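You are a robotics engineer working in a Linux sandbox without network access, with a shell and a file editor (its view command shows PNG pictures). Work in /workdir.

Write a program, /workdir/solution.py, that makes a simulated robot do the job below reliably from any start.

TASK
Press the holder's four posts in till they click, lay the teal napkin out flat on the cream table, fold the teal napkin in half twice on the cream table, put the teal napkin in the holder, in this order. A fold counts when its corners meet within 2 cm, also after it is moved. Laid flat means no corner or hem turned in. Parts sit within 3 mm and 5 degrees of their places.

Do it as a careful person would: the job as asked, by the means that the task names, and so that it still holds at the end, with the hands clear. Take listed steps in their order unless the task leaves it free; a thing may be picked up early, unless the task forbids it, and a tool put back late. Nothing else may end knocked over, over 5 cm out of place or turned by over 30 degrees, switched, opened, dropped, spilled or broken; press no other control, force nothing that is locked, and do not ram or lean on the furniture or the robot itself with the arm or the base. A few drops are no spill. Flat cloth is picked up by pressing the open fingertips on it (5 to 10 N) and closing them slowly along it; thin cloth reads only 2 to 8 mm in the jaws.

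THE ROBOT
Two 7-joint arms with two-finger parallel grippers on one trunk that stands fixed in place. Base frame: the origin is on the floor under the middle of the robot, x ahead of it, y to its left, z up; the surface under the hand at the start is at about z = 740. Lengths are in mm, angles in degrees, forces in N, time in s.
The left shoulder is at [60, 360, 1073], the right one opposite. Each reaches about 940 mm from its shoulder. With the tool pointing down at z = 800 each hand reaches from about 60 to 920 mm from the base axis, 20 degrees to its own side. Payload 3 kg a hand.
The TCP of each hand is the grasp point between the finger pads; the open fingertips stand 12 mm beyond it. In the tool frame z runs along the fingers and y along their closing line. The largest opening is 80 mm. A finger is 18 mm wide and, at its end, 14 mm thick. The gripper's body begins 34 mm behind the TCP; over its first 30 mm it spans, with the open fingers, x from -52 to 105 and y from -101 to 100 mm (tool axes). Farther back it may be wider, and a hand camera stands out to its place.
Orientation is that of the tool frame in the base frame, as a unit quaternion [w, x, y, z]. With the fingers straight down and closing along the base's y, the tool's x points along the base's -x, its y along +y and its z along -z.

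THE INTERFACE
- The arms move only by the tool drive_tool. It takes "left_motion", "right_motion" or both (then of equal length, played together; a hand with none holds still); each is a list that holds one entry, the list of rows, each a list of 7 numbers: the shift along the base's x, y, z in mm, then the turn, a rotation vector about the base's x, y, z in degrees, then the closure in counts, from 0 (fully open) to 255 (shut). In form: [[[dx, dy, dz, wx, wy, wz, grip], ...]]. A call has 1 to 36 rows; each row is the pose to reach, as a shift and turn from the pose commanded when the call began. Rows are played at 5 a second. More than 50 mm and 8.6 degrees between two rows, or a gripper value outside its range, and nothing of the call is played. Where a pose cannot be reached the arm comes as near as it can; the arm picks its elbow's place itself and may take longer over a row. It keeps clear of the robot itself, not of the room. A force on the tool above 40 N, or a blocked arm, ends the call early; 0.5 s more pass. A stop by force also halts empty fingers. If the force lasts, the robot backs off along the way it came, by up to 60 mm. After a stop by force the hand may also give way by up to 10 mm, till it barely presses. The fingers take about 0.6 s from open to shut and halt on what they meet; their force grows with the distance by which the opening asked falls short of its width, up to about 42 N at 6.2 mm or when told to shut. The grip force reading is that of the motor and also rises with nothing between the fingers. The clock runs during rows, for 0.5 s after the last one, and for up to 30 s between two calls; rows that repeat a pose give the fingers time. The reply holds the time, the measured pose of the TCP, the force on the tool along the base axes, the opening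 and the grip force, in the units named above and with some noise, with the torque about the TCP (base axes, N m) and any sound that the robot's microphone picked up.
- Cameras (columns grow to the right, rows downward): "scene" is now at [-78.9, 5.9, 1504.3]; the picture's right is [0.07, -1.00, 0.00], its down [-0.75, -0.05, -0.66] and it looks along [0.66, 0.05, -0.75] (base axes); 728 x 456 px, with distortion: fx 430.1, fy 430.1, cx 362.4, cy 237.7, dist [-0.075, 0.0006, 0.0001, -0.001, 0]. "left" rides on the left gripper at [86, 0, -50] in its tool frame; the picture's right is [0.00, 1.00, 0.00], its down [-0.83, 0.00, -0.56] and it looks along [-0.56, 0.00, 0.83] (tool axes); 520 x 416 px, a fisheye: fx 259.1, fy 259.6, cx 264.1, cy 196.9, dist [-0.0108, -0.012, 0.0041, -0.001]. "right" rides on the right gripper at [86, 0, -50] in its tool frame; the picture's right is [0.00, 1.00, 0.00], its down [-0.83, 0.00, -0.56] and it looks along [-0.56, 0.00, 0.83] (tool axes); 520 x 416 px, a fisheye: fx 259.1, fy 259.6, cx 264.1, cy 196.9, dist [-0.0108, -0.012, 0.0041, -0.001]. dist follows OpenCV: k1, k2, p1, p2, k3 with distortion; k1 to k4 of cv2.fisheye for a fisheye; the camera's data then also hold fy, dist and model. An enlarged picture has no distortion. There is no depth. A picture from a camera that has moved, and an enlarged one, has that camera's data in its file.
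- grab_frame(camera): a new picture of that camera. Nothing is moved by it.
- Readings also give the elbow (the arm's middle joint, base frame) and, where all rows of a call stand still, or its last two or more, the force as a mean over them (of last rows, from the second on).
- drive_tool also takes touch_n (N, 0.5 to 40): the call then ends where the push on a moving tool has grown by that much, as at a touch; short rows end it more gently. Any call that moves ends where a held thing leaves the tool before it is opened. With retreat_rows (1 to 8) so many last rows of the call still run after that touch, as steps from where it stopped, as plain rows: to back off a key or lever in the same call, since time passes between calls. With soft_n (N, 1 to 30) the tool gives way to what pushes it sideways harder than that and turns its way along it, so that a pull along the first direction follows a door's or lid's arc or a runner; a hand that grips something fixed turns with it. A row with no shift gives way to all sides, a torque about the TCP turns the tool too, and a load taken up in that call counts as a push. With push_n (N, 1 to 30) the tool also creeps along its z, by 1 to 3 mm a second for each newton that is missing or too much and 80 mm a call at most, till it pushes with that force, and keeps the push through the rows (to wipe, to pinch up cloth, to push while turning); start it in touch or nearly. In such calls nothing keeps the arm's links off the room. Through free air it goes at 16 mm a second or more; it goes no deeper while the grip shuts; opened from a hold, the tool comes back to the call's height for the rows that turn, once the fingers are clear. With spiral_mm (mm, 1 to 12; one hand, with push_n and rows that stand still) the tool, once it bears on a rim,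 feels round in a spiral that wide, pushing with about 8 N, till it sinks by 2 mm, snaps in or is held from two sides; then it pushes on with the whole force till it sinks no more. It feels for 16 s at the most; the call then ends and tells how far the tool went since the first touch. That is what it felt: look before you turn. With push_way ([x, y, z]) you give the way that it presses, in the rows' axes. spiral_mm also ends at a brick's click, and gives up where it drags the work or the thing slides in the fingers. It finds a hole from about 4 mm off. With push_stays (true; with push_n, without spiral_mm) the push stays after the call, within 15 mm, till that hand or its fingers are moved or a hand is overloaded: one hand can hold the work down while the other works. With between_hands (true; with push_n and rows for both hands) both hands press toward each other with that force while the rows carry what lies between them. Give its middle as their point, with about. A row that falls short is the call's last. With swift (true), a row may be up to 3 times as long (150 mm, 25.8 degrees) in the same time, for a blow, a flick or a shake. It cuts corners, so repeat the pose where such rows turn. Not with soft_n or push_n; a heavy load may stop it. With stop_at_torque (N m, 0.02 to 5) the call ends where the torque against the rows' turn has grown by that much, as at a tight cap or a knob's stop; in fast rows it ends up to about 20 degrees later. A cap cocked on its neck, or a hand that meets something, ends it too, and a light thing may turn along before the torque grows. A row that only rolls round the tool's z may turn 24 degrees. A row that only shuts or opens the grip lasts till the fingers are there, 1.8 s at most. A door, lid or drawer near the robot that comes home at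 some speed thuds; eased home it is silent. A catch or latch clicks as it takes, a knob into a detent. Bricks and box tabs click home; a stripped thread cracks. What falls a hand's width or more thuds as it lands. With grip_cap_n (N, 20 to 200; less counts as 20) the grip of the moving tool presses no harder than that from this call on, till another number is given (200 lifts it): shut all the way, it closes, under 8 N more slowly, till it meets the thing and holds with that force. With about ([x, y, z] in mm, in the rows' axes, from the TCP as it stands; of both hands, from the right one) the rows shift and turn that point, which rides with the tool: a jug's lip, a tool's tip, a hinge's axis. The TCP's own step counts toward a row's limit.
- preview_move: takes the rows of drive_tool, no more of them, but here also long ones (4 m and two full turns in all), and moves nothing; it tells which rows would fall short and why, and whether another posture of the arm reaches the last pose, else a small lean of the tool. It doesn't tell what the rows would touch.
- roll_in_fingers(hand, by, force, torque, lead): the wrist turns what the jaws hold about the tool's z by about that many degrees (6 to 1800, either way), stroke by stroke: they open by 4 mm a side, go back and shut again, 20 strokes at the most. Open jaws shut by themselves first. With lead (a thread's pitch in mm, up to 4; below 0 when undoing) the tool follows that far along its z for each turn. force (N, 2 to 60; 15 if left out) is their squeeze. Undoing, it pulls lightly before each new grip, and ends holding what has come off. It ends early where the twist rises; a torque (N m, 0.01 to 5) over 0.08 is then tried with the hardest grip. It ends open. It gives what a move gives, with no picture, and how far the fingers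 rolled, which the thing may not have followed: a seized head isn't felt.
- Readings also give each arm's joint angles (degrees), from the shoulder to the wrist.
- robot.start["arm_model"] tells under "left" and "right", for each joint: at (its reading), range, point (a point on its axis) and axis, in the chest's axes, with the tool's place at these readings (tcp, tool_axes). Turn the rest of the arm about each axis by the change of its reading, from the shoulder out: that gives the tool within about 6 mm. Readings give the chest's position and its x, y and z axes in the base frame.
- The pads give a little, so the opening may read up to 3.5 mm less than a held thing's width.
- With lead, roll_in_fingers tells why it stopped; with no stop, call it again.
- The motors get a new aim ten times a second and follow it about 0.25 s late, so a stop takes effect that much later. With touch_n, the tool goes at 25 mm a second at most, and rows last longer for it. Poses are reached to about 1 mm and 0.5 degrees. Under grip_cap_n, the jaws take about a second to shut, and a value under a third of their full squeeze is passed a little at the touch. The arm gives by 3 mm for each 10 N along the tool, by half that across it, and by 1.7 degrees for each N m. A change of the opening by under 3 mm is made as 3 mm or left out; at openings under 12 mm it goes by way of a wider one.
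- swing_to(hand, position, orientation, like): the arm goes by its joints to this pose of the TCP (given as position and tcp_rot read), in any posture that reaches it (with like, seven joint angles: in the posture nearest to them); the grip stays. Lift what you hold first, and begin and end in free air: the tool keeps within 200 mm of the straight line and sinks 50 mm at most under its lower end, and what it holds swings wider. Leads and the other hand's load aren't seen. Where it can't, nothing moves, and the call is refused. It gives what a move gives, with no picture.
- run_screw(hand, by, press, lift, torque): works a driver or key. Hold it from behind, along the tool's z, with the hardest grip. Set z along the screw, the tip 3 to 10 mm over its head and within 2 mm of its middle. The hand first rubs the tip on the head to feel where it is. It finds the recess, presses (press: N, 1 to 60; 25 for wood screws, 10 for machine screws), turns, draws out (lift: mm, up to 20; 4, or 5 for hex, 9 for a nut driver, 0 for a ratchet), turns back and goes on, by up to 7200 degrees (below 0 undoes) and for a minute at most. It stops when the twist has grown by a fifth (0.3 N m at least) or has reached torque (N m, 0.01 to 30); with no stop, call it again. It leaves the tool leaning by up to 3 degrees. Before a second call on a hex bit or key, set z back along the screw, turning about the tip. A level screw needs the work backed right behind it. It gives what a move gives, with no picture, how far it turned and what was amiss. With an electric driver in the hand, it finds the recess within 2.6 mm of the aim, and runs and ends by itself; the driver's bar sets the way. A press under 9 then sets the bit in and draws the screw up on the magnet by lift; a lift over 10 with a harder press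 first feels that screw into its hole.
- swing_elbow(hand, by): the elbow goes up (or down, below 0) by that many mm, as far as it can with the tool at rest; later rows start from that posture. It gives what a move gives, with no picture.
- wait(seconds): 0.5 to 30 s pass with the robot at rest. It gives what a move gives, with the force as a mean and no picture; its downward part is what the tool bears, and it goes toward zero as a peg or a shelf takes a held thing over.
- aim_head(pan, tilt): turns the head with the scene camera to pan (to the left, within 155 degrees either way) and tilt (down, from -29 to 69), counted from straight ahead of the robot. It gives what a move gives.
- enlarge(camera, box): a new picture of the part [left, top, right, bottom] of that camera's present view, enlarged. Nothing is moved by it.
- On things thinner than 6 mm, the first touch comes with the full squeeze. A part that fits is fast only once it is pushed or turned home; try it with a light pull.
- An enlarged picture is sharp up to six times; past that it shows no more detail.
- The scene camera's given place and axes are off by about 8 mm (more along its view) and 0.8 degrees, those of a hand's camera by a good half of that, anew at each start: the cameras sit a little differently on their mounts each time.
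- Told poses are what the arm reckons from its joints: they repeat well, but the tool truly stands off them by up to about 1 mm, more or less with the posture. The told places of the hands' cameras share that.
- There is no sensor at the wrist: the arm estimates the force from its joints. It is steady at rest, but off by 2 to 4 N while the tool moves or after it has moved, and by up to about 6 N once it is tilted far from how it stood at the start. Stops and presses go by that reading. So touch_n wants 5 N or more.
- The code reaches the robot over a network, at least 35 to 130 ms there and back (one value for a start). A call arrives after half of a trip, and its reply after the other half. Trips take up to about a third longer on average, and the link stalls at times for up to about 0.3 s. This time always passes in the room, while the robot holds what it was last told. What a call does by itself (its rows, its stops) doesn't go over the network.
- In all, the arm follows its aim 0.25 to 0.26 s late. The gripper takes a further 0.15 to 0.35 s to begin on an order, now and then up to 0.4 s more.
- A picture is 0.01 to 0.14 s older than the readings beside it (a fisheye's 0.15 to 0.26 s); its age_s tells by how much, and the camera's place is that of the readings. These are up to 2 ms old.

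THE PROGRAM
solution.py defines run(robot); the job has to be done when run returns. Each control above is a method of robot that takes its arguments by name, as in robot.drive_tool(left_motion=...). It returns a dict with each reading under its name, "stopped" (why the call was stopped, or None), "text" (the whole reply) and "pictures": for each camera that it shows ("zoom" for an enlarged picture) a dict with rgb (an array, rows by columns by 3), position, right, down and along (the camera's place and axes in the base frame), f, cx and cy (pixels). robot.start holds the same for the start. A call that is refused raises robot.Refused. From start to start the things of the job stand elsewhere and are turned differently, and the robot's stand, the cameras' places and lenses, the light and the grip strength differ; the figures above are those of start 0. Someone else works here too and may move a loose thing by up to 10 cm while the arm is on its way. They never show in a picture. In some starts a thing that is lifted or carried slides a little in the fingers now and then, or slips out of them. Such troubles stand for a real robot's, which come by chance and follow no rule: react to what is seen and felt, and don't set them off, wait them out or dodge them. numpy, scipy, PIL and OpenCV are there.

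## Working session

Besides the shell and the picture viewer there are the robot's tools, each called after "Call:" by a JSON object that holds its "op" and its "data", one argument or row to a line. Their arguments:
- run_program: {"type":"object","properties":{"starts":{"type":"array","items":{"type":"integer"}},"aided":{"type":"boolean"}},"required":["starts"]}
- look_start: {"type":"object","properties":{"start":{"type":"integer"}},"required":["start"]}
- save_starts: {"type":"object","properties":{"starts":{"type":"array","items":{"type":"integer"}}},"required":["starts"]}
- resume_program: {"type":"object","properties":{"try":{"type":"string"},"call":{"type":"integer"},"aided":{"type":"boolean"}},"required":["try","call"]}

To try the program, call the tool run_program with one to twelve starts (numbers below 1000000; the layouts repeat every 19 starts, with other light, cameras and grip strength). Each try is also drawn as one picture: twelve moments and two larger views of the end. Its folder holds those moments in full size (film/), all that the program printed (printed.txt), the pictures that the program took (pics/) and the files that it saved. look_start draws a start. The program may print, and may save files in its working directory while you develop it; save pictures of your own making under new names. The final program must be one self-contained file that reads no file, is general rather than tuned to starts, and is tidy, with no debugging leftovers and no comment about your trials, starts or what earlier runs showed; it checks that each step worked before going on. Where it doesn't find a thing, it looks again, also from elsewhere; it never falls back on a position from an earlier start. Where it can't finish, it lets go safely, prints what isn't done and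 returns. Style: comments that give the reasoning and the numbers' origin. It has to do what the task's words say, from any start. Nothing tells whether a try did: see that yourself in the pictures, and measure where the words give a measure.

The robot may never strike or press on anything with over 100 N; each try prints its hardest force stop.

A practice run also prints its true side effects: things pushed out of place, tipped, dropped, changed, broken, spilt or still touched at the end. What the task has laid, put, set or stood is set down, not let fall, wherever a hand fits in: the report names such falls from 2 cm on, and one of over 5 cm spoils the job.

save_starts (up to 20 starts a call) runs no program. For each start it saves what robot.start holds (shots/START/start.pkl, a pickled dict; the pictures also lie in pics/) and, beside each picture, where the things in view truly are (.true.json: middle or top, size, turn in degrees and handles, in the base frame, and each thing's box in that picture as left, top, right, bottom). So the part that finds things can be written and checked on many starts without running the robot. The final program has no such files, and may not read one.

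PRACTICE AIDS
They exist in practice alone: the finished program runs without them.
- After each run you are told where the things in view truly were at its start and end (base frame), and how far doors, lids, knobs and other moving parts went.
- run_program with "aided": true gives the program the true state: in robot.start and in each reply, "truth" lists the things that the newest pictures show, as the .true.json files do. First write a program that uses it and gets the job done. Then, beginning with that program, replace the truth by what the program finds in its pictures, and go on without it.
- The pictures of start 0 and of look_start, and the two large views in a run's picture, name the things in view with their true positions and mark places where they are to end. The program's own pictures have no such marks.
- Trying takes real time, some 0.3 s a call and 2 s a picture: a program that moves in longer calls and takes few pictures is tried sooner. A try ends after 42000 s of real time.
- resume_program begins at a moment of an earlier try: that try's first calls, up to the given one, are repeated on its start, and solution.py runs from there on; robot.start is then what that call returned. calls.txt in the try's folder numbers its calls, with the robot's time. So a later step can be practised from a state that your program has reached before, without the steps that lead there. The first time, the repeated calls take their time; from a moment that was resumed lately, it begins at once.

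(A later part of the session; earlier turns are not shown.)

```bash
cd /workdir && sed -i 's/max(560,n.near+215)/max(600,n.near+215)/; s/np.clip(room.holder\[0\],n.near+150,590)/600./' src/z22.py && sed -i 's/max(560,n.near+215)/max(600,n.near+215)/; s/np.clip(r.holder\[0\],n.near+150,590)/600./' /tmp/t9.py && python src/build.py z22.py && python /tmp/t9.py | cut -c1-120 | awk '/^052/{print; next} /second|load/{printf "%s",$0; next} {print}' | tail -24; cat src/layouts.py | head -20
```

```text
2401 lines
   [(-90, 0), (90, 0)] 0.. 0.. 0.. 0.. 0.. 0.. 0.. 32.. 16.. 0.. 0.. 0.. 0..
   [(90, 0), (90, 0)] 0.. 0.. 0.. 0.. 0.. 0.. 0.. 32.. 16.. 0.. 0.. 0.. 0..
 second   [(-50, 0), (130, 0)] 0.. 0.. 0.. 8.. 16.. 8.. 0.. 8.. 0.. 0.. 0.. 0.. 0..
 load   [(-90, 0), (90, 0)] 0.. 0.. 0.. 0.. 0.. 0.. 0.. 0..
052_start2 227 132 near hem 425 [ 455.6 -291.2    3.8] [552.  444.7  11.5]
   [(90, 12), (90, 0)] 0.. 0.. 0.. 0.. 0.. 0.. 0.. 8.. 0.. 0.. 0.. 0.. 0..
   [(-90, -15), (90, 0)] 0.. 0.. 0.. 0.. 0.. 0.. 0.. 8l. 0.. 0.. 0.. 0.. 0..
 second   [(-50, 0), (130, 0)] 0.. 0.. 0.. 8.. 16.. 8.. 0.. 8.. 0.. 0.. 0.. 0.. 0..
 load   [(-90, 0), (90, 0)] 0.. 0.. 0.. 0.. 0.. 0.. 0.. 0..
052_start3 275 124 near hem 425 [ 491.  -290.4    3.3] [460.9 393.8 -14.5]
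   [(90, 12), (90, -15)] 0.. 0.. 0.. 0.. 0.. 0.. 0.. 8.. 0.. 0.. 0.. 0.. 0..
   [(-90, -15), (90, -15)] 0.. 0.. 0.. 0.. 0.. 0.. 0.. 8.. 0.. 0.. 0.. 0.. 0..
 second   [(-50, 0), (130, 0)] 0.. 0.. 0.. 8.. 16.. 8.. 0.. 8.. 0.. 0.. 0.. 0.. 0..
 load   [(-90, 0), (90, 0)] 0.. 0.. 0.. 0.. 0.. 0.. 0.. 0..
052_start4 327 84 near hem 425 [ 578.7 -338.4    3.2] [540.5 347.5   2.6]
   [(90, 12), (90, 0)] 0.. 0.. 0.. 0.. 0.. 0.. 0.. 16.. 0.. 0.. 0.. 0.. 0..
   [(-90, -15), (90, 0)] 0.. 0.. 0.. 0.. 0.. 0.. 0.. 16.. 0.. 0.. 0.. 0.. 0..
 second   [(-50, 0), (130, 0)] 0.. 0.. 0.. 8.. 16.. 8.. 0.. 8.. 0.. 0.. 0.. 0.. 0..
 load   [(-90, 0), (90, 0)] 0.. 0.. 0.. 0.. 0.. 0.. 0.. 0..
052_start6 327 133 near hem 425 [ 520.  -293.1   -5.1] [564.8 450.9   8.8]
   [(90, 12), (90, 0)] 0.. 0.. 0.. 0.. 0.. 0.. 0.. 8.. 0.. 0.. 0.. 0.. 0..
   [(-90, -15), (90, 0)] 0.. 0.. 0.. 0.. 0.. 0.. 0.. 8.. 0.. 0.. 0.. 0.. 0..
 second   [(-50, 0), (130, 0)] 0.. 0.. 0.. 8.. 16.. 8.. 0.. 8.. 0.. 0.. 0.. 0.. 0..
 load   [(-90, 0), (90, 0)] 0.. 0.. 0.. 0.. 0.. 0.. 0.. 0..
import json, numpy as np
def layout(i):
    th={}; posts=[]
    for c in ['scene','left','right']:
        for x in json.load(open(f'/workdir/shots/{i}/pics/000_{c}.true.json'))['things']:
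            if 'post' in x['name']:
                if x['centre'] not in posts: posts.append(x['centre'])
            else: th[x['name']]=x
    th['posts']=posts
    return th
def rect(c,size,yaw):
    a=np.radians(yaw); u=np.array([np.cos(a),np.sin(a)]); v=np.array([-u[1],u[0]])
    return np.array([np.array(c[:2])+sx*u*size[0]/2+sy*v*size[1]/2 for sx,sy in [(-1,-1),(1,-1),(1,1),(-1,1)]])
```

Call:
{"op": "run_program", "data": {
  "starts": [0,1,2,15,4,5,6,7,8,9,10,11],
  "aided": true
}}

```text
start 0: the program ran to its end; ended at 480 s after 278 calls; force stops 0; side effects: none; picture: runs/055_start0/film.png
truly, at the start (base frame, mm): napkin holder middle [604.0, -82.0, 749.0], turned -96.0 degrees; beech post middle [518.0, 465.0, 778.0], turned -97.0 degrees; beech post middle [568.0, 459.0, 778.0], turned -97.0 degrees; beech post middle [617.0, 452.0, 778.0], turned -97.0 degrees; beech post middle [667.0, 446.0, 778.0], turned -97.0 degrees; teal napkin middle [692.0, 213.0, 761.0], its own corners [[635.0, 243.0, 756.0], [653.0, 93.0, 747.0], [706.0, 264.0, 787.0], [718.0, 358.0, 741.0]], 20% lying open; cream table top [720.0, 70.0, 740.0], turned -90.0 degrees; holder top [604.0, -82.0, 758.0], turned -96.0 degrees; drilled block middle [592.0, 456.0, 749.0], turned -97.0 degrees
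truly, at the end (base frame, mm): napkin holder middle [603.0, -283.0, 749.0], turned -91.0 degrees; beech post middle [518.0, 465.0, 778.0], turned -97.0 degrees; beech post middle [568.0, 459.0, 778.0], turned -97.0 degrees; beech post middle [617.0, 453.0, 778.0], turned -97.0 degrees; beech post middle [604.0, -161.0, 779.0], turned -114.0 degrees; teal napkin middle [578.0, 172.0, 742.0], its own corners [[657.0, 359.0, 741.0], [380.0, 126.0, 742.0], [390.0, 111.0, 741.0], [682.0, 339.0, 741.0]], 50% lying open; cream table top [720.0, 70.0, 740.0], turned -90.0 degrees; holder top [603.0, -283.0, 758.0], turned -91.0 degrees; drink can ring pull middle [653.0, -573.0, 1024.0], turned to -0.0 degrees (shut 0.0, open 100.0); drink can middle [648.0, -570.0, 968.0], turned -120.0 degrees
truly, parts that move: drink can ring pull turns from 0 (shut) to 100 (open) degrees: -0 at the start, -0 to -0 on the way, -0 at the end

start 1: the program ran to its end; ended at 660 s after 363 calls; force stops 0; side effects: none; picture: runs/055_start1/film.png
truly, at the start (base frame, mm): napkin holder middle [653.0, -169.0, 749.0], turned 137.0 degrees; beech post middle [431.0, 416.0, 778.0], turned -102.0 degrees; beech post middle [480.0, 405.0, 778.0], turned -102.0 degrees; beech post middle [529.0, 394.0, 778.0], turned -102.0 degrees; beech post middle [578.0, 384.0, 778.0], turned -102.0 degrees; teal napkin middle [605.0, 169.0, 763.0], its own corners [[535.0, 127.0, 744.0], [669.0, 75.0, 741.0], [593.0, 183.0, 806.0], [507.0, 269.0, 741.0]], 19% lying open; cream table top [670.0, 20.0, 740.0], turned -90.0 degrees; holder top [653.0, -169.0, 758.0], turned 137.0 degrees; drilled block middle [505.0, 400.0, 749.0], turned -102.0 degrees
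truly, at the end (base frame, mm): napkin holder middle [653.0, -335.0, 749.0], turned 178.0 degrees; beech post middle [431.0, 416.0, 778.0], turned -102.0 degrees; beech post middle [480.0, 405.0, 778.0], turned -102.0 degrees; beech post middle [529.0, 395.0, 778.0], turned -102.0 degrees; beech post middle [531.0, -332.0, 779.0], turned -79.0 degrees; teal napkin middle [631.0, 179.0, 745.0], its own corners [[715.0, 354.0, 742.0], [481.0, 137.0, 761.0], [484.0, 133.0, 753.0], [730.0, 312.0, 747.0]], 43% lying open; cream table top [670.0, 20.0, 740.0], turned -90.0 degrees; holder top [653.0, -335.0, 758.0], turned 178.0 degrees; drilled block middle [505.0, 400.0, 749.0], turned -102.0 degrees
truly, parts that move: drink can ring pull turns from 0 (shut) to 100 (open) degrees: -0 at the start, -0 to -0 on the way, -0 at the end

start 2: the program ran to its end; ended at 541 s after 311 calls; force stops 0; side effects: none; picture: runs/055_start2/film.png
truly, at the start (base frame, mm): napkin holder middle [452.0, -187.0, 749.0], turned 17.0 degrees; beech post middle [478.0, 430.0, 778.0], turned -78.0 degrees; beech post middle [527.0, 440.0, 778.0], turned -78.0 degrees; beech post middle [576.0, 450.0, 778.0], turned -78.0 degrees; beech post middle [625.0, 460.0, 778.0], turned -78.0 degrees; teal napkin middle [498.0, 251.0, 762.0], its own corners [[417.0, 235.0, 749.0], [541.0, 153.0, 741.0], [486.0, 258.0, 794.0], [416.0, 355.0, 741.0]], 19% lying open; cream table top [570.0, 70.0, 740.0], turned -90.0 degrees; holder top [452.0, -187.0, 758.0], turned 17.0 degrees; drilled block middle [552.0, 445.0, 749.0], turned -78.0 degrees
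truly, at the end (base frame, mm): napkin holder middle [453.0, -275.0, 749.0], turned -3.0 degrees; beech post middle [478.0, 430.0, 778.0], turned -78.0 degrees; beech post middle [527.0, 440.0, 778.0], turned -78.0 degrees; beech post middle [576.0, 450.0, 778.0], turned -78.0 degrees; beech post middle [575.0, -282.0, 779.0], turned -145.0 degrees; teal napkin middle [567.0, 132.0, 747.0], its own corners [[465.0, 28.0, 741.0], [596.0, 305.0, 742.0], [624.0, 330.0, 743.0], [443.0, 33.0, 741.0]], 40% lying open; cream table top [570.0, 70.0, 740.0], turned -90.0 degrees; holder top [453.0, -275.0, 758.0], turned -3.0 degrees; drink can ring pull middle [503.0, -573.0, 1024.0], turned to -0.0 degrees (shut 0.0, open 100.0); drink can middle [498.0, -570.0, 968.0], turned -120.0 degrees
truly, parts that move: drink can ring pull turns from 0 (shut) to 100 (open) degrees: -0 at the start, -0 to -0 on the way, -0 at the end

start 15: the program ran to its end; ended at 669 s after 374 calls; force stops 0; side effects: none; picture: runs/055_start15/film.png
truly, at the start (base frame, mm): napkin holder middle [468.0, -175.0, 749.0], turned -46.0 degrees; beech post middle [492.0, 334.0, 778.0], turned -92.0 degrees; beech post middle [542.0, 333.0, 778.0], turned -92.0 degrees; beech post middle [592.0, 331.0, 778.0], turned -92.0 degrees; beech post middle [641.0, 330.0, 778.0], turned -92.0 degrees; teal napkin middle [533.0, 186.0, 760.0], its own corners [[474.0, 135.0, 746.0], [595.0, 81.0, 748.0], [514.0, 290.0, 769.0], [414.0, 277.0, 741.0]], 23% lying open; cream table top [570.0, 20.0, 740.0], turned -90.0 degrees; holder top [468.0, -175.0, 758.0], turned -46.0 degrees; drilled block middle [567.0, 332.0, 749.0], turned -92.0 degrees
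truly, at the end (base frame, mm): napkin holder middle [433.0, -253.0, 749.0], turned -46.0 degrees; beech post middle [492.0, 334.0, 778.0], turned -92.0 degrees; beech post middle [542.0, 333.0, 778.0], turned -92.0 degrees; beech post middle [592.0, 331.0, 778.0], turned -92.0 degrees; beech post middle [345.0, -338.0, 779.0], turned -151.0 degrees; teal napkin middle [535.0, 66.0, 761.0], its own corners [[575.0, 47.0, 741.0], [457.0, 98.0, 742.0], [554.0, 156.0, 741.0], [464.0, 122.0, 743.0]], 16% lying open; cream table top [570.0, 20.0, 740.0], turned -90.0 degrees; holder top [433.0, -253.0, 758.0], turned -46.0 degrees; drink can ring pull middle [503.0, -623.0, 1024.0], turned to -0.0 degrees (shut 0.0, open 100.0); drink can middle [498.0, -620.0, 968.0], turned -120.0 degrees
truly, parts that move: drink can ring pull turns from 0 (shut) to 100 (open) degrees: -0 at the start, -0 to -0 on the way, -0 at the end

start 4: the program ran to its end; ended at 707 s after 396 calls; force stops 1, the hardest at 48 N; side effects: pressed on wall back with the arm or base; picture: runs/055_start4/film.png
truly, at the start (base frame, mm): napkin holder middle [570.0, -197.0, 749.0], turned -166.0 degrees; beech post middle [466.0, 343.0, 778.0], turned -87.0 degrees; beech post middle [516.0, 346.0, 778.0], turned -87.0 degrees; beech post middle [566.0, 348.0, 778.0], turned -87.0 degrees; beech post middle [615.0, 351.0, 778.0], turned -87.0 degrees; teal napkin middle [587.0, 187.0, 760.0], its own corners [[524.0, 158.0, 748.0], [614.0, 77.0, 743.0], [570.0, 203.0, 796.0], [542.0, 314.0, 743.0]], 19% lying open; cream table top [670.0, 20.0, 740.0], turned -90.0 degrees; holder top [570.0, -197.0, 758.0], turned -166.0 degrees; drilled block middle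 [541.0, 347.0, 749.0], turned -87.0 degrees
truly, at the end (base frame, mm): napkin holder middle [560.0, -287.0, 749.0], turned -154.0 degrees; beech post middle [466.0, 343.0, 778.0], turned -87.0 degrees; beech post middle [516.0, 346.0, 778.0], turned -87.0 degrees; beech post middle [566.0, 348.0, 778.0], turned -87.0 degrees; beech post middle [450.0, -339.0, 779.0], turned -134.0 degrees; teal napkin middle [693.0, 144.0, 749.0], its own corners [[512.0, 97.0, 741.0], [792.0, 225.0, 741.0], [819.0, 243.0, 745.0], [508.0, 152.0, 741.0]], 35% lying open; cream table top [670.0, 20.0, 740.0], turned -90.0 degrees; holder top [560.0, -287.0, 758.0], turned -154.0 degrees; drilled block middle [541.0, 347.0, 749.0], turned -87.0 degrees; drink can ring pull middle [603.0, -623.0, 1024.0], turned to -0.0 degrees (shut 0.0, open 100.0); drink can middle [598.0, -620.0, 968.0], turned -120.0 degrees
truly, parts that move: drink can ring pull turns from 0 (shut) to 100 (open) degrees: -0 at the start, -0 to -0 on the way, -0 at the end

start 5: the program ran to its end; ended at 521 s after 342 calls; force stops 0; side effects: none; picture: runs/055_start5/film.png
truly, at the start (base frame, mm): napkin holder middle [602.0, -277.0, 749.0], turned 7.0 degrees; beech post middle [330.0, 329.0, 778.0], turned -54.0 degrees; beech post middle [370.0, 358.0, 778.0], turned -54.0 degrees; beech post middle [411.0, 387.0, 778.0], turned -54.0 degrees; beech post middle [452.0, 417.0, 778.0], turned -54.0 degrees; teal napkin middle [506.0, 133.0, 764.0], its own corners [[424.0, 162.0, 741.0], [468.0, 17.0, 742.0], [467.0, 158.0, 798.0], [529.0, 254.0, 741.0]], 18% lying open; cream table top [620.0, 20.0, 740.0], turned -90.0 degrees; holder top [602.0, -277.0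, 758.0], turned 7.0 degrees; drilled block middle [391.0, 373.0, 749.0], turned -54.0 degrees
truly, at the end (base frame, mm): napkin holder middle [597.0, -110.0, 749.0], turned -2.0 degrees; beech post middle [330.0, 329.0, 778.0], turned -54.0 degrees; beech post middle [370.0, 358.0, 778.0], turned -54.0 degrees; beech post middle [411.0, 387.0, 778.0], turned -54.0 degrees; beech post middle [601.0, 12.0, 779.0], turned -168.0 degrees; teal napkin middle [513.0, 106.0, 748.0], its own corners [[419.0, 129.0, 741.0], [556.0, 126.0, 741.0], [446.0, 197.0, 742.0], [448.0, 268.0, 741.0]], 31% lying open; cream table top [620.0, 20.0, 740.0], turned -90.0 degrees; holder top [597.0, -110.0, 758.0], turned -2.0 degrees; drink can ring pull middle [553.0, -623.0, 1024.0], turned to -0.0 degrees (shut 0.0, open 100.0); drink can middle [548.0, -620.0, 968.0], turned -120.0 degrees
truly, parts that move: drink can ring pull turns from 0 (shut) to 100 (open) degrees: -0 at the start, -0 to -0 on the way, -0 at the end

start 6: the program ran to its end; ended at 390 s after 230 calls; force stops 3, the hardest at 152 N; side effects: none; picture: runs/055_start6/film.png
truly, at the start (base frame, mm): napkin holder middle [557.0, -118.0, 749.0], turned -16.0 degrees; beech post middle [491.0, 439.0, 778.0], turned -82.0 degrees; beech post middle [540.0, 446.0, 778.0], turned -82.0 degrees; beech post middle [590.0, 453.0, 778.0], turned -82.0 degrees; beech post middle [639.0, 460.0, 778.0], turned -82.0 degrees; teal napkin middle [541.0, 256.0, 763.0], its own corners [[476.0, 239.0, 741.0], [591.0, 160.0, 742.0], [516.0, 258.0, 796.0], [446.0, 345.0, 741.0]], 18% lying open; cream table top [670.0, 70.0, 740.0], turned -90.0 degrees; holder top [557.0, -118.0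, 758.0], turned -16.0 degrees; drilled block middle [565.0, 449.0, 749.0], turned -82.0 degrees
truly, at the end (base frame, mm): napkin holder middle [556.0, -240.0, 749.0], turned -4.0 degrees; beech post middle [490.0, 439.0, 778.0], turned -82.0 degrees; beech post middle [540.0, 445.0, 778.0], turned -82.0 degrees; beech post middle [589.0, 452.0, 778.0], turned -82.0 degrees; beech post middle [549.0, -362.0, 779.0], turned -118.0 degrees; teal napkin middle [589.0, 235.0, 744.0], its own corners [[667.0, 422.0, 745.0], [675.0, 399.0, 743.0], [404.0, 169.0, 742.0], [391.0, 175.0, 741.0]], 47% lying open; cream table top [670.0, 70.0, 740.0], turned -90.0 degrees; holder top [556.0, -240.0, 758.0], turned -4.0 degrees; drink can ring pull middle [603.0, -573.0, 1024.0], turned to -0.0 degrees (shut 0.0, open 100.0); drink can middle [598.0, -570.0, 968.0], turned -120.0 degrees
truly, parts that move: drink can ring pull turns from 0 (shut) to 100 (open) degrees: -0 at the start, -0 to -0 on the way, -0 at the end

start 7: the program ran to its end; ended at 445 s after 263 calls; force stops 0; side effects: none; picture: runs/055_start7/film.png
truly, at the start (base frame, mm): napkin holder middle [490.0, -12.0, 749.0], turned 87.0 degrees; beech post middle [468.0, 519.0, 778.0], turned -102.0 degrees; beech post middle [517.0, 509.0, 778.0], turned -102.0 degrees; beech post middle [566.0, 498.0, 778.0], turned -102.0 degrees; beech post middle [614.0, 488.0, 778.0], turned -102.0 degrees; teal napkin middle [484.0, 291.0, 764.0], its own corners [[411.0, 277.0, 741.0], [541.0, 198.0, 746.0], [450.0, 296.0, 812.0], [418.0, 423.0, 741.0]], 18% lying open; cream table top [570.0, 120.0, 740.0], turned -90.0 degrees; holder top [490.0, -12.0, 758.0], turned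 87.0 degrees; drilled block middle [541.0, 504.0, 749.0], turned -102.0 degrees
truly, at the end (base frame, mm): napkin holder middle [507.0, -172.0, 749.0], turned 59.0 degrees; beech post middle [468.0, 519.0, 778.0], turned -100.0 degrees; beech post middle [517.0, 510.0, 778.0], turned -101.0 degrees; beech post middle [566.0, 500.0, 778.0], turned -101.0 degrees; beech post middle [612.0, -235.0, 779.0], turned -152.0 degrees; teal napkin middle [671.0, 175.0, 751.0], its own corners [[569.0, 271.0, 741.0], [772.0, 168.0, 746.0], [762.0, 190.0, 754.0], [549.0, 221.0, 741.0]], 27% lying open; cream table top [570.0, 120.0, 740.0], turned -90.0 degrees; holder top [507.0, -172.0, 758.0], turned 59.0 degrees; drink can ring pull middle [503.0, -523.0, 1024.0], turned to -0.0 degrees (shut 0.0, open 100.0); drink can middle [498.0, -520.0, 968.0], turned -120.0 degrees
truly, parts that move: drink can ring pull turns from 0 (shut) to 100 (open) degrees: -0 at the start, -0 to -0 on the way, -0 at the end

start 8: the program crashed; ended at 404 s after 270 calls; force stops 0; side effects: nh napkin on the floor; picture: runs/055_start8/film.png
truly, at the start (base frame, mm): napkin holder middle [662.0, -166.0, 749.0], turned -159.0 degrees; beech post middle [471.0, 411.0, 778.0], turned -111.0 degrees; beech post middle [518.0, 393.0, 778.0], turned -111.0 degrees; beech post middle [564.0, 375.0, 778.0], turned -111.0 degrees; beech post middle [611.0, 357.0, 778.0], turned -111.0 degrees; teal napkin middle [540.0, 145.0, 761.0], its own corners [[470.0, 153.0, 741.0], [574.0, 43.0, 742.0], [544.0, 207.0, 798.0], [519.0, 263.0, 742.0]], 16% lying open; cream table top [670.0, 20.0, 740.0], turned -90.0 degrees; holder top [662.0, -166.0, 758.0], turned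 -159.0 degrees; drilled block middle [541.0, 384.0, 749.0], turned -111.0 degrees
truly, at the end (base frame, mm): napkin holder middle [646.0, -277.0, 749.0], turned -152.0 degrees; beech post middle [471.0, 411.0, 778.0], turned -112.0 degrees; beech post middle [518.0, 393.0, 778.0], turned -112.0 degrees; beech post middle [564.0, 375.0, 778.0], turned -112.0 degrees; beech post middle [539.0, -335.0, 779.0], turned -132.0 degrees; teal napkin middle [277.0, 294.0, 19.0], its own corners [[192.0, 242.0, 1.0], [294.0, 209.0, 0.0], [199.0, 271.0, 1.0], [408.0, 396.0, 1.0]], 22% lying open; cream table top [670.0, 20.0, 740.0], turned -90.0 degrees; holder top [646.0, -277.0, 758.0], turned -152.0 degrees; drink can ring pull middle [603.0, -623.0, 1024.0], turned to -0.0 degrees (shut 0.0, open 100.0); drink can middle [598.0, -620.0, 968.0], turned -120.0 degrees
truly, parts that move: drink can ring pull turns from 0 (shut) to 100 (open) degrees: -0 at the start, -0 to -0 on the way, -0 at the end
Traceback (most recent call last):
  File "solution.py", line 2388, in run
    o=quick_flat(n,k%3)
  File "solution.py", line 2372, in quick_flat
    o=n.see('s0')
  File "solution.py", line 1879, in see
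    raise Trouble("the napkin is not to be seen")
<run_path>.Trouble: the napkin is not to be seen

start 9: the program ran to its end; ended at 472 s after 257 calls; force stops 0; side effects: none; picture: runs/055_start9/film.png
truly, at the start (base frame, mm): napkin holder middle [627.0, -216.0, 749.0], turned -7.0 degrees; beech post middle [588.0, 363.0, 778.0], turned -69.0 degrees; beech post middle [634.0, 382.0, 778.0], turned -69.0 degrees; beech post middle [681.0, 400.0, 778.0], turned -69.0 degrees; beech post middle [727.0, 418.0, 778.0], turned -69.0 degrees; teal napkin middle [584.0, 126.0, 763.0], its own corners [[520.0, 113.0, 741.0], [644.0, 35.0, 742.0], [511.0, 170.0, 769.0], [506.0, 239.0, 741.0]], 17% lying open; cream table top [670.0, 20.0, 740.0], turned -90.0 degrees; holder top [627.0, -216.0, 758.0], turned -7.0 degrees; drilled block middle [658.0, 391.0, 749.0], turned -69.0 degrees
truly, at the end (base frame, mm): napkin holder middle [622.0, -333.0, 749.0], turned -3.0 degrees; beech post middle [588.0, 363.0, 778.0], turned -69.0 degrees; beech post middle [634.0, 382.0, 778.0], turned -69.0 degrees; beech post middle [681.0, 400.0, 778.0], turned -69.0 degrees; beech post middle [629.0, -211.0, 779.0], turned -163.0 degrees; teal napkin middle [683.0, 95.0, 751.0], its own corners [[761.0, 64.0, 748.0], [630.0, 105.0, 745.0], [481.0, 160.0, 752.0], [675.0, 109.0, 741.0]], 30% lying open; cream table top [670.0, 20.0, 740.0], turned -90.0 degrees; holder top [622.0, -333.0, 758.0], turned -3.0 degrees; drink can ring pull middle [603.0, -623.0, 1024.0], turned to -0.0 degrees (shut 0.0, open 100.0); drink can middle [598.0, -620.0, 968.0], turned -120.0 degrees
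truly, parts that move: drink can ring pull turns from 0 (shut) to 100 (open) degrees: -0 at the start, -0 to -0 on the way, -0 at the end

start 10: the program ran to its end; ended at 600 s after 323 calls; force stops 0; side effects: none; picture: runs/055_start10/film.png
truly, at the start (base frame, mm): napkin holder middle [660.0, -147.0, 749.0], turned -4.0 degrees; beech post middle [491.0, 335.0, 778.0], turned -82.0 degrees; beech post middle [541.0, 342.0, 778.0], turned -82.0 degrees; beech post middle [590.0, 350.0, 778.0], turned -82.0 degrees; beech post middle [640.0, 357.0, 778.0], turned -82.0 degrees; teal napkin middle [615.0, 203.0, 764.0], its own corners [[531.0, 192.0, 741.0], [639.0, 83.0, 742.0], [626.0, 292.0, 747.0], [586.0, 328.0, 741.0]], 18% lying open; cream table top [670.0, 20.0, 740.0], turned -90.0 degrees; holder top [660.0, -147.0, 758.0], turned -4.0 degrees; drilled block middle [565.0, 346.0, 749.0], turned -82.0 degrees
truly, at the end (base frame, mm): napkin holder middle [660.0, -333.0, 749.0], turned 0.0 degrees; beech post middle [490.0, 336.0, 778.0], turned -81.0 degrees; beech post middle [539.0, 344.0, 778.0], turned -81.0 degrees; beech post middle [589.0, 352.0, 778.0], turned -81.0 degrees; beech post middle [660.0, -211.0, 779.0], turned -117.0 degrees; teal napkin middle [632.0, 190.0, 744.0], its own corners [[682.0, 373.0, 755.0], [467.0, 107.0, 752.0], [481.0, 97.0, 741.0], [676.0, 320.0, 746.0]], 46% lying open; cream table top [670.0, 20.0, 740.0], turned -90.0 degrees; holder top [660.0, -333.0, 758.0], turned 0.0 degrees; drink can ring pull middle [603.0, -623.0, 1024.0], turned to -0.0 degrees (shut 0.0, open 100.0); drink can middle [598.0, -620.0, 968.0], turned -120.0 degrees
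truly, parts that move: drink can ring pull turns from 0 (shut) to 100 (open) degrees: -0 at the start, -0 to -0 on the way, -0 at the end

start 11: the program ran to its end; ended at 349 s after 211 calls; force stops 0; side effects: none; picture: runs/055_start11/film.png
truly, at the start (base frame, mm): napkin holder middle [669.0, -214.0, 749.0], turned -94.0 degrees; beech post middle [608.0, 372.0, 778.0], turned -101.0 degrees; beech post middle [657.0, 362.0, 778.0], turned -101.0 degrees; beech post middle [706.0, 352.0, 778.0], turned -101.0 degrees; beech post middle [755.0, 342.0, 778.0], turned -101.0 degrees; teal napkin middle [649.0, 181.0, 763.0], its own corners [[565.0, 176.0, 741.0], [666.0, 65.0, 741.0], [644.0, 150.0, 794.0], [603.0, 307.0, 741.0]], 20% lying open; cream table top [770.0, 20.0, 740.0], turned -90.0 degrees; holder top [669.0, -214.0, 758.0], turned -94.0 degrees; drilled block middle [682.0, 357.0, 749.0], turned -101.0 degrees
truly, at the end (base frame, mm): napkin holder middle [658.0, -333.0, 749.0], turned -92.0 degrees; beech post middle [608.0, 373.0, 778.0], turned -101.0 degrees; beech post middle [657.0, 363.0, 778.0], turned -101.0 degrees; beech post middle [706.0, 354.0, 778.0], turned -99.0 degrees; beech post middle [661.0, -211.0, 779.0], turned -120.0 degrees; teal napkin middle [659.0, 84.0, 741.0], its own corners [[844.0, 267.0, 742.0], [475.0, 263.0, 752.0], [476.0, -107.0, 741.0], [839.0, -85.0, 741.0]], 97% lying open; cream table top [770.0, 20.0, 740.0], turned -90.0 degrees; holder top [658.0, -333.0, 758.0], turned -92.0 degrees
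truly, parts that move: drink can ring pull turns from 0 (shut) to 100 (open) degrees: -0 at the start, -0 to -0 on the way, -0 at the end
```

```bash
cd /workdir; for k in 0 1 2 15 4 5 6 7 8 9 10 11; do /tmp/np.sh 055_start$k | tr '\n' ' '; echo; grep -E "^VAR|^ERR|^SFOLD|^no plan|^SLOAD|^LOADED|^lane" runs/055_start$k/log.txt | tr '\n' ';' | cut -c1-420; echo; done
```

```text
== 055_start0    lane 0.2 t+ L! B! B! B! B! B! B! B! B! 0.21 t+ 1 0.26 t+ 1 0.35 t+ F! 0.67 h- F! 0.94 h+ F! 0.96 B0.96 FLAT F! fold[362/18/370/32]  
lane 133 near 375 between -147 422;VAR 0;SFOLD b 44.0 5.0 (10, 10) 7 iron 0 t 433.3;ERR b [[31, 6, 0], [18, -2, -1]] free [] max 370;SFOLD b 56.0 3.0 (12, 12) 9 iron 0 t 479.4;no plan None;

== 055_start1    lane 0.19 t+ 1 B! B! B! B! B! 0.17 t+ 1 B! B! B! B! B! B! B! B! 0.17 t+ 1 0.26 t+ 1 0.34 t+ L! F! 0.53 t- F! 0.68 t+ B! B! F! 0.67 h- F! 0.93 B0.94 FLAT fold[336/28/345/46]  
lane 84 near 327 between -196 359;VAR 1;SFOLD b 44.0 5.0 (10, 10) 7 iron 4 t 589.9;ERR b [[43, -16, 3], [9, -23, -13]] free [] max 359;SFOLD b 56.0 3.0 (12, 12) 9 iron 4 t 638.5;

== 055_start2    lane 0.19 h+ 1 0.24 h+ 1 0.51 h+ 0.63 h- F! 0.96 h+ F! 0.9 h- F! 0.93 h+ F! 0.91 h- F! 0.92 B0.93 FLAT fold[306/38/348/23]  
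lane 148 near 227 between -132 405;VAR 2;SFOLD b 44.0 5.0 (10, 10) 7 iron 0 t 487.5;ERR b [[-11, -36, -1], [21, 7, 0]] free [] max 348;SFOLD b 64.0 3.0 (12, 12) 9 iron 0 t 540.6;no plan None;

== 055_start15    lane 0.23 t+ 1 0.22 t+ 1 B! B! B! 0.42 t+ 1 B! B! B! B! B! B! 0.15 t+ 1 B! B! B! B! B! B! B! 0.16 t+ 1 B! B! B! B! 0.15 t+ 1 B! B! B! B! B! B! B! B! 0.14 t+ 1 B! B! B! B! 0.15 t+ 1 B! B! B! B! B! B! B! B! 0.16  
lane 123 near 223 between -61 308;VAR 0;

== 055_start4    lane 0.19 t+ 1 B! B! B! B! B! B! B! 0.18 t+ 1 B! B! 0.19 t+ 1 0.3 t+ F! 0.3 t- F! 0.51 t+ F! 0.78 h+ F! 0.92 t- F! 0.86 B0.87 FLAT B! F! B! fold[308/33/324/55]  
lane 109 near 327 between -105 323;VAR 1;SFOLD b 44.0 5.0 (10, 10) 7 iron 0 t 656.4;ERR b [[12, -30, -4], [55, -7, 0]] free [] max 340;SFOLD b 56.0 3.0 (12, 12) 9 iron 0 t 706.9;no plan None;

== 055_start5    lane 0.18 h+ 1 0.26 h+ 1 0.44 h- 0.44 h+ F! 0.88 h- F! 0.94 h+ F! 0.96 h- F! 0.95 B0.95 FLAT fold[368/14/334/44] fold[135/132/74/143] fetched[137/131/71/142]  
lane 74 near 275 between -195 299;VAR 2;SFOLD b 44.0 5.0 (10, 10) 7 iron 4 t 408.7;ERR b [[9, -43, 1], [11, -9, 0]] free [] max 377;SFOLD b 56.0 3.0 (12, 12) 9 iron 4 t 454.4;ERR b [[11, -4, 1], [120, -80, 0]] free [[-30, -140, 0]] max 183;SLOAD 76.0 3.0 9 t 520.3;no plan None;

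== 055_start6    lane 0.18 t+ 1 0.3 t+ F! F! F! F! 0.42 t- F! 0.79 h+ F! 0.95 B0.95 FLAT fold[24/355/14/370]  
lane 184 near 327 between -96 416;VAR 0;SFOLD b 44.0 5.0 (10, 10) 7 iron 0 t 345.3;ERR b [[23, -9, -2], [13, 6, 1]] free [] max 370;SFOLD b 64.0 3.0 (12, 12) 9 iron 0 t 389.6;no plan None;

== 055_start7    lane 0.18 t+ 1 0.18 t+ 1 0.35 t+ 1 0.33 t+ 1 0.29 t+ 1 0.27 t- 0.27 t- 0.27 t- 0.27  
lane 238 near 227 between 13 462;VAR 1;

== 055_start8    lane 0.16 h+ 1 B! B! B! B! 0.18 h+ 1 L! B! B! 0.29 h+ F! 0.39 h+ 1 B! B! B! B! B! B! B! B! B!  
lane 119 near 331 between -91 328;VAR 2;

== 055_start9    lane 0.17 t+ 1 0.17 t+ 1 B! B! B! B! 0.17 t+ 1 0.29 t+ 1 B! B! B! B! B! 0.2 t+ 1 B! B! B! B! 0.17 t+ 1 B! B! B! B! B! B! 0.14 t+ 1 0.29 t+ 1 0.3  
lane 90 near 327 between -190 336;VAR 0;

== 055_start10    lane 0.18 t+ 1 B! B! B! B! B! B! B! 0.15 t+ 1 B! B! B! B! B! 0.19 t+ 1 0.4 t- F! 0.45 t+ F! 0.57 t- F! 0.69 t+ F! 0.85 h- F! 0.96 B0.96 FLAT fold[342/20/296/54]  
lane 84 near 331 between -196 314;VAR 1;SFOLD b 44.0 5.0 (10, 10) 7 iron 0 t 554.2;ERR b [[33, -42, -9], [17, 3, -11]] free [] max 342;SFOLD b 64.0 3.0 (12, 12) 9 iron 0 t 599.6;no plan None;

== 055_start11    lane 0.2 h+ 1 0.32 h- 0.55 h+ F! 0.94 h- F! 0.96 h+ F! 0.97 B0.97 FLAT  
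lane 86 near 427 between -194 317;VAR 2;SFOLD b 44.0 5.0 (10, 10) 7 iron 4 t 349.3;no plan None;
```

```bash
cd /workdir && grep -n -B6 -A6 "force on the tool" runs/055_start6/log.txt | grep -v "shift\|heard" | cut -c1-260 | tail -42; cat runs/055_start6/printed.txt | tail -8
```

```text
12-   post [639.1 459.8] score [0.76, 0.8]
13-  grip left <[639.1 459.8 785. ] yaw 3 lean [0. 0.]> w 13.8 t 48.9
14-  seat offset [-0.1  0.4]
15-  aim left [ 522.2 -234.6] [-0.1  0.4] False [([522.0, -234.0, 839.0], 0, -131.0)] <[ 522.7 -234.5  843.6] yaw -52 lean [-0.1  0.2]>
16-  peck <[ 522.5 -234.3  799. ] yaw -52 lean [ 0. -0.]> [ 522.7 -234.7  789.7] [-0.4  1.1  1.4] t 64.4
17-  push 12 <[ 522.9 -235.1  784.9] yaw -52 lean [ 0.  -0.3]> [-3.5  6.  10.9] t 66.0
18:      stop: stopped in row 1 (left hand): the force on the tool changed by as much as was asked; the commanded pose now li {'left': <[ 522.4 -235.1  826.2] yaw -52 lean [0.1 0.1]>}
20-  push 30 <[ 523.8 -236.3  825. ] yaw -52 lean [ 0.4 -0.5]> [-6.7  6.1 30.3] t 74.2
21-posts done 78.3
22-   holder [ 556.8 -117.4  -16.6] 0.71 [64 67 67 67]
23-  slide: holder [ 556.8 -117.4  -16.6] goal [ 557.2 -283.     0. ] [([557.0, -118.0, 749.0], 0, -16.0)] t 82.3
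24-   post [ 521.8 -235.9] score [0.72, 0.78]
--
42- move tips 1 {'left': array([607, 194]), 'right': array([775,  58])}
45-  pinch <[598.9 187.1 752. ] yaw -20 lean [ 0. -0.]> <[760.1  61.2 754.5] yaw 30 lean [19.  11.1]> off [ 0.4 -0.2  2.1] [ 0.8 -0.5  2.9] F [6.8 6.7] w [2.4, 3.6] t 200.3
46-      ELBOW [-60.2, 421.1, 1371.0] <[ 339.5  286.6 1107.9] yaw -72 lean [-16.   -0.1]> [22.0, -38.7, -8.1, 146.5, -0.5, 87.2, -55.2]
47-      ELBOW [-60.9, 421.1, 1370.1] <[ 339.4  290.  1107.1] yaw -72 lean [-16.   -0.1]> [21.8, -38.9, -8.3, 146.7, -0.8, 87.2, -55.6]
48:      stop: stopped in row 5 (left hand): the force on the tool changed by as much as was asked; the commanded pose now li {'left': <[ 339.4  290.  1107.1] yaw -72 lean [-16.   -0.1]>, 'right': <[ 339.7   78.  1106.8] yaw -21 lean [-16.  -0.]>}
49-      ELBOW [-60.0, 421.0, 1371.0] <[ 339.8  287.  1107.1] yaw -72 lean [-15.9  -0. ]> [21.9, -38.7, -8.1, 146.7, -0.6, 87.1, -55.2]
50-  taut 204 205 [-3.4  3.5] [1.  0.4]
51-  hang 205 [2.4, 3.6] | open 0.15 top 1144 hems 175 300 97 217 diag 253 220 z [1037  887 1144 1050]
52:      stop: stopped in row 23 (left hand): the force on the tool passed its limit at 103 N (the readings are from after th {'left': <[775.1 288.6 776.8] yaw -72 lean [33.2 -0.7]>, 'right': <[772.9  80.8 762.5] yaw -21 lean [34.5  0.1]>}
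53-  short {'left': <[775.1 288.6 776.8] yaw -72 lean [33.2 -0.7]>, 'right': <[772.9  80.8 762.5] yaw -21 lean [34.5  0.1]>} []
54:      stop: stopped in row 2 (left hand): the force on the tool passed its limit at 152 N (the readings are from after the {'left': <[771.8 286.4 761.8] yaw -72 lean [33.9 -0.5]>, 'right': <[773.7  80.9 762. ] yaw -21 lean [34.7  0.3]>}
55-  short {'left': <[771.8 286.4 761.8] yaw -72 lean [33.9 -0.5]>, 'right': <[773.7  80.9 762. ] yaw -21 lean [34.7  0.3]>} []
56:      stop: stopped in row 2 (left hand): the force on the tool passed its limit at 57 N (the readings are from after the  {'left': <[773.  286.2 763.6] yaw -72 lean [34.1 -0.5]>, 'right': <[774.3  81.8 762.9] yaw -21 lean [35.5  0.5]>}
57-SEE s0 [717. 174. -81.] 310 268 fill 0.727 cell 0.0 area 61 C 0 | open 0.42 top 790 hems 179 223 110 210 diag 267 248 z [741 771 757 743] t 226
58- move tips -1 {'left': array([629, 223]), 'right': array([728,  73])}
61-  pinch <[626.4 224.7 752. ] yaw -50 lean [ 0. -0.]> <[730.3  75.5 753.6] yaw 44 lean [8.7 8.3]> off [ 1.  -0.9  1.2] [1.4 0.8 1.5] F [7.3 7.7] w [1.8, 2.4] t 243.7
62:      stop: stopped in row 5 (left hand): the force on the tool changed by as much as was asked; the commanded pose now li {'left': <[ 809.6  279.1 1107.2] yaw -85 lean [56.1  0.1]>, 'right': <[ 809.1   89.6 1107.6] yaw 8 lean [56.1  0.3]>}
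63-  taut 181 185 [-3.2  3.1] [-0.2  0. ]
64-  hang 185 [1.8, 2.4] | open 0.15 top 1117 hems 225 222 325 261 diag 370 352 z [ 814 1037 1117  797]
65-SEE s0 [526. 182.   2.] 352 347 fill 0.847 cell 0.03 area 103 C 3 | open 0.79 top 765 hems 297 206 325 337 diag 389 425 z [741 741 765 744] t 276
66- move hem 1 {'left': array([684, 331]), 'right': array([699,  43])}
69-  pinch <[681.2 331.2 752. ] yaw 3 lean [0. 0.]> <[696.   45.3 752. ] yaw 3 lean [0. 0.]> off [0.6 0.1 1.4] [0.1 0.4 1.6] F [5.9 7. ] w [2.1, 2.1] t 291.3
70:      stop: stopped in row 8 (left hand): the force on the tool changed by as much as was asked; the commanded pose now li {'left': <[ 340.3  320.2 1106.8] yaw 0 lean [-8.  -0.5]>, 'right': <[ 340.    47.5 1108.1] yaw 0 lean [-7.9  0.1]>}
71-  taut 243 267 [-2.7  3.3] [ 1.4 -0.4]
72-  hang 267 [2.1, 2.1] | open 0.13 top 1112 hems 295 318 297 277 diag 422 416 z [1067  778  786 1077]
73-SEE s0 [615. 187.   2.] 374 361 fill 0.928 cell 0.43 area 126 C 2 | open 0.95 top 766 hems 362 360 364 337 diag 503 503 z [741 766 743 741] t 314
74-  corner right [441   8] (array([438,   6]), np.float64(17.0)) c2 out 5 z 3
75-  corner right [438   6] (array([437,   5]), np.float64(19.0)) c2 out 1 z 1
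76-  corner left [461 360] (array([435, 359]), np.float64(27.0)) c1 out 19 z 26
```

```bash
cd /workdir && for k in 0 6 5; do echo == $k; sed -n '/^FLAT/,$p' runs/055_start$k/log.txt | cut -c1-330; done; tail -5 runs/055_start11/log.txt | cut -c1-400; cat /tmp/hv.py
```

```text
== 0
FLAT
SFOLD b 44.0 5.0 (10, 10) 7 iron 0 t 433.3
  pinch <[462.  315.  753.6] yaw -90 lean [  0. -12.]> <[462. -39. 752.] yaw 90 lean [0. 0.]> off [0.3 0.2 1.5] [0.2 0.5 1.2] F [7.7 7.4] w [1.9, 1.9] t 450.3
      stop: stopped in row 4 (right hand): the force on the tool changed by as much as was asked; the commanded pose now l {'left': <[ 620.7  398.2 1101.2] yaw -140 lean [-0.4 -0.2]>, 'right': <[ 345.3  167.8 1103.2] yaw 40 lean [0.5 0.6]>}
  taut 354 357 [-3.4  2.1] [-1.9  0.8]
 hang 357 [1.9, 1.9] [[627, 393, 760], [345, 171, 761], [336, 165, 1075], [622, 413, 1077]]
  over [[663, 354, 741], [382, 121, 741], [441, 41, 791], [726, 288, 793]] corr [-23.  29.] -0.3
  over [[662, 355, 741], [382, 121, 741], [406, 83, 754], [691, 331, 756]] corr [-23.  30.] -0.1
  down [[660, 356, 741], [381, 125, 741], [397, 96, 741], [686, 337, 741]] <[685.7 321.4 759.2] yaw -140 lean [ 0.1 -0.1]> <[411.8  92.1 759.2] yaw 40 lean [-0.3 -0.1]>
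SEE fold [581. 168.  40.] 370 175 fill 0.951 cell 0.0 area 62 C 3 | open 0.5 top 763 hems 362 18 370 32 diag 364 370 z [741 742 741 741] t 479
ERR b [[31, 6, 0], [18, -2, -1]] free [] max 370
SFOLD b 56.0 3.0 (12, 12) 9 iron 0 t 479.4
no plan None
== 6
FLAT
SFOLD b 44.0 5.0 (10, 10) 7 iron 0 t 345.3
  pinch <[465.  353.  753.6] yaw 90 lean [ 0. 12.]> <[465.  15. 752.] yaw 90 lean [0. 0.]> off [ 0.3 -0.8  1.3] [1.1 0.  1.4] F [14.7  6.1] w [2.1, 2.1] t 363.5
 hang 349 [2.1, 2.1] [[636, 459, 774], [621, 463, 1078], [337, 221, 1074], [355, 228, 761]]
  over [[678, 405, 744], [724, 341, 795], [441, 97, 792], [391, 176, 741]] corr [-12.  30.] -1.4
  over [[673, 416, 745], [705, 382, 758], [415, 145, 754], [391, 176, 741]] corr [-13.  37.] 0.4
  down [[672, 418, 745], [689, 396, 744], [409, 156, 742], [391, 175, 741]] <[691.8 378.2 759.1] yaw 41 lean [-0.  -0.3]> <[425.2 151.8 759.5] yaw 40 lean [-0.   0.1]>
SEE fold [595. 232.  41.] 378 168 fill 0.933 cell 0.0 area 59 C 3 | open 0.47 top 771 hems 24 355 14 370 diag 365 362 z [745 743 742 741] t 390
ERR b [[23, -9, -2], [13, 6, 1]] free [] max 370
SFOLD b 64.0 3.0 (12, 12) 9 iron 0 t 389.6
no plan None
== 5
FLAT
SFOLD b 44.0 5.0 (10, 10) 7 iron 4 t 408.7
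  pinch <[431.  232.  753.9] yaw -90 lean [-0. 15.]> <[431. -69. 752.] yaw 90 lean [0. 0.]> off [0.4 0.1 1.2] [0.6 0.5 1.9] F [6.7 6.1] w [2.2, 1.8] t 424.7
 hang 314 [2.2, 1.8] [[627, 336, 775], [345, 112, 760], [328, 114, 1074], [579, 327, 1077]]
  over [[669, 289, 741], [383, 60, 757], [431, -11, 790], [682, 204, 794]] corr [-20.  25.] -1.3
  over [[669, 289, 741], [382, 60, 755], [397, 31, 753], [653, 241, 757]] corr [-21.  25.] -1.4
  down [[669, 289, 741], [378, 62, 741], [388, 38, 744], [646, 245, 742]] <[673.2 240.2 759.6] yaw -141 lean [-0.   0.4]> <[428.5  44.3 759.2] yaw 39 lean [-0.1 -0.1]>
SEE fold [570. 104.  37.] 375 179 fill 0.917 cell 0.0 area 62 C 3 | open 0.5 top 770 hems 368 14 334 44 diag 377 326 z [741 741 741 742] t 454
ERR b [[9, -43, 1], [11, -9, 0]] free [] max 377
SFOLD b 56.0 3.0 (12, 12) 9 iron 4 t 454.4
  pinch <[400.2  77.4 752. ] yaw -54 lean [ 0. -0.]> <[491.3 -49.3 752. ] yaw 126 lean [-0.  0.]> off [ 1.1 -0.3  1.9] [-0.2  1.   2.3] F [8.9 9.4] w [10.8, 1.8] t 470.9
 hang 155 [11.2, 1.8] [[388, 117, 741], [388, 148, 905], [384, 251, 1067], [397, 257, 775]]
  over [[425, 122, 741], [583, 146, 741], [558, 251, 785], [462, 276, 741]] corr [-44. -56.] 0.1
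  over [[429, 128, 741], [573, 114, 741], [495, 195, 753], [477, 272, 741]] corr [-34. -55.] 0.3
  down [[429, 128, 741], [573, 113, 741], [493, 194, 743], [477, 272, 741]] <[503.5 187.9 761.2] yaw -89 lean [ 0.4 -0.2]> <[505.1  31.7 761. ] yaw 90 lean [-0.1 -0.1]>
SEE fold [512. 137.  84.] 245 217 fill 0.795 cell 0.0 area 42 C 0 | open 0.32 top 774 hems 135 132 74 143 diag 71 183 z [741 741 742 741] t 499
ERR b [[11, -4, 1], [120, -80, 0]] free [[-30, -140, 0]] max 183
   holder [ 606.5 -333.2    1.6] 0.78 [67 67  0 67]
  slide: holder [ 606.5 -333.2    1.6] goal [ 600. -110.    0.] [([606.0, -333.0, 749.0], 0, 2.0)] t 499.4
   post [ 600.9 -211.7] score [0.66, 0.71]
  grip right <[ 600.9 -211.7  792. ] yaw 16 lean [0. 0.]> w 14.0 t 508.9
    slid <[ 603.2 -212.2  792. ] yaw 16 lean [0. 0.]> <[600.  11. 792.] yaw 14 lean [0. 0.]> [-0.5 -6.3 -0.4] [0.46, -0.17, 0.07]
   holder [ 596.9 -110.1   -2. ] 0.81 [67 67 54 67]
  slide: holder [ 596.9 -110.1   -2. ] goal [ 600. -110.    0.] [([597.0, -110.0, 749.0], 0, -2.0)] t 520.3
SEE fetched [508. 143.  88.] 244 218 fill 0.768 cell 0.0 area 41 C 0 | open 0.31 top 777 hems 137 131 71 142 diag 73 178 z [741 741 742 741] t 520
SLOAD 76.0 3.0 9 t 520.3
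no plan None
  corner left [478 258] (array([476, 259]), np.float64(28.5)) c1 out 6 z 12
SEE s0b [665.  76.   0.] 379 363 fill 0.937 cell 0.72 area 129 C 3 | open 0.97 top 755 hems 369 370 364 352 diag 525 504 z [742 752 741 741] t 349
FLAT
SFOLD b 44.0 5.0 (10, 10) 7 iron 4 t 349.3
no plan None
import sys,pickle,cv2,numpy as np
# usage: hv.py tag cols x0,y0,x1,y1 scale run[:i..j] ...
tag,cols=sys.argv[1],int(sys.argv[2]); x0,y0,x1,y1=map(int,sys.argv[3].split(',')); sc=float(sys.argv[4]); out=[]
for a in sys.argv[5:]:
    run,_,sel=a.partition(':')
    D=[d for d in pickle.load(open(f'/workdir/runs/{run}/seen.pkl','rb')) if d['tag']==tag]
    idx=range(len(D)) if not sel else [i for s in sel.split(',') for i in (range(int(s.split('..')[0]),min(len(D),int(s.split('..')[1])+1)) if '..' in s else [int(s)])]
    for i in idx:
        d=D[i]; im=d['picture']['rgb'][y0:y1,x0:x1,::-1]; im=cv2.resize(im,None,fx=sc,fy=sc,interpolation=cv2.INTER_AREA if sc<1 else cv2.INTER_CUBIC)
        im=np.clip(255*(im/255.)**.6,0,255).astype(np.uint8)
        cv2.putText(im,f"{run.split('start')[1]}:{i} {d['camera'][0]}",(3,13),0,.45,(0,0,255),1); out.append(im)
while len(out)%cols: out.append(out[0]*0)
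cv2.imwrite('/workdir/v/a.png',np.vstack([np.hstack(out[k:k+cols]) for k in range(0,len(out),cols)]))
```

```bash
cd /workdir && cat > /tmp/seq.py <<'EOF'
import sys,pickle,cv2,numpy as np
# usage: seq.py run tags(comma) cols scale [from..to]  : pictures in order of taking
run,tags,cols,sc=sys.argv[1],sys.argv[2].split(','),int(sys.argv[3]),float(sys.argv[4]); out=[]
for r in run.split(','):
  D=[d for d in pickle.load(open(f'/workdir/runs/{r}/seen.pkl','rb')) if d['tag'] in tags]
  if len(sys.argv)>5:
    a,b=sys.argv[5].split('..'); D=D[int(a):int(b)+1]
  for d in D:
    im=d['picture']['rgb'][...,::-1]
    if d['camera']!='scene': im=im[:350,40:480]
    im=cv2.resize(im,(int(440*sc),int(350*sc)),interpolation=cv2.INTER_AREA)
    im=np.clip(255*(im/255.)**.6,0,255).astype(np.uint8)
    cv2.putText(im,f"{r.split('start')[1]} {d['tag']} {d['camera'][0]}",(3,13),0,.45,(0,0,255),1); out.append(im)
while len(out)%cols: out.append(out[0]*0)
cv2.imwrite('/workdir/v/a.png',np.vstack([np.hstack(out[k:k+cols]) for k in range(0,len(out),cols)]))
EOF
python /tmp/seq.py 055_start0 fhover,held,hang,over,down,after,fold 4 0.85
```

```text
(no output)
```

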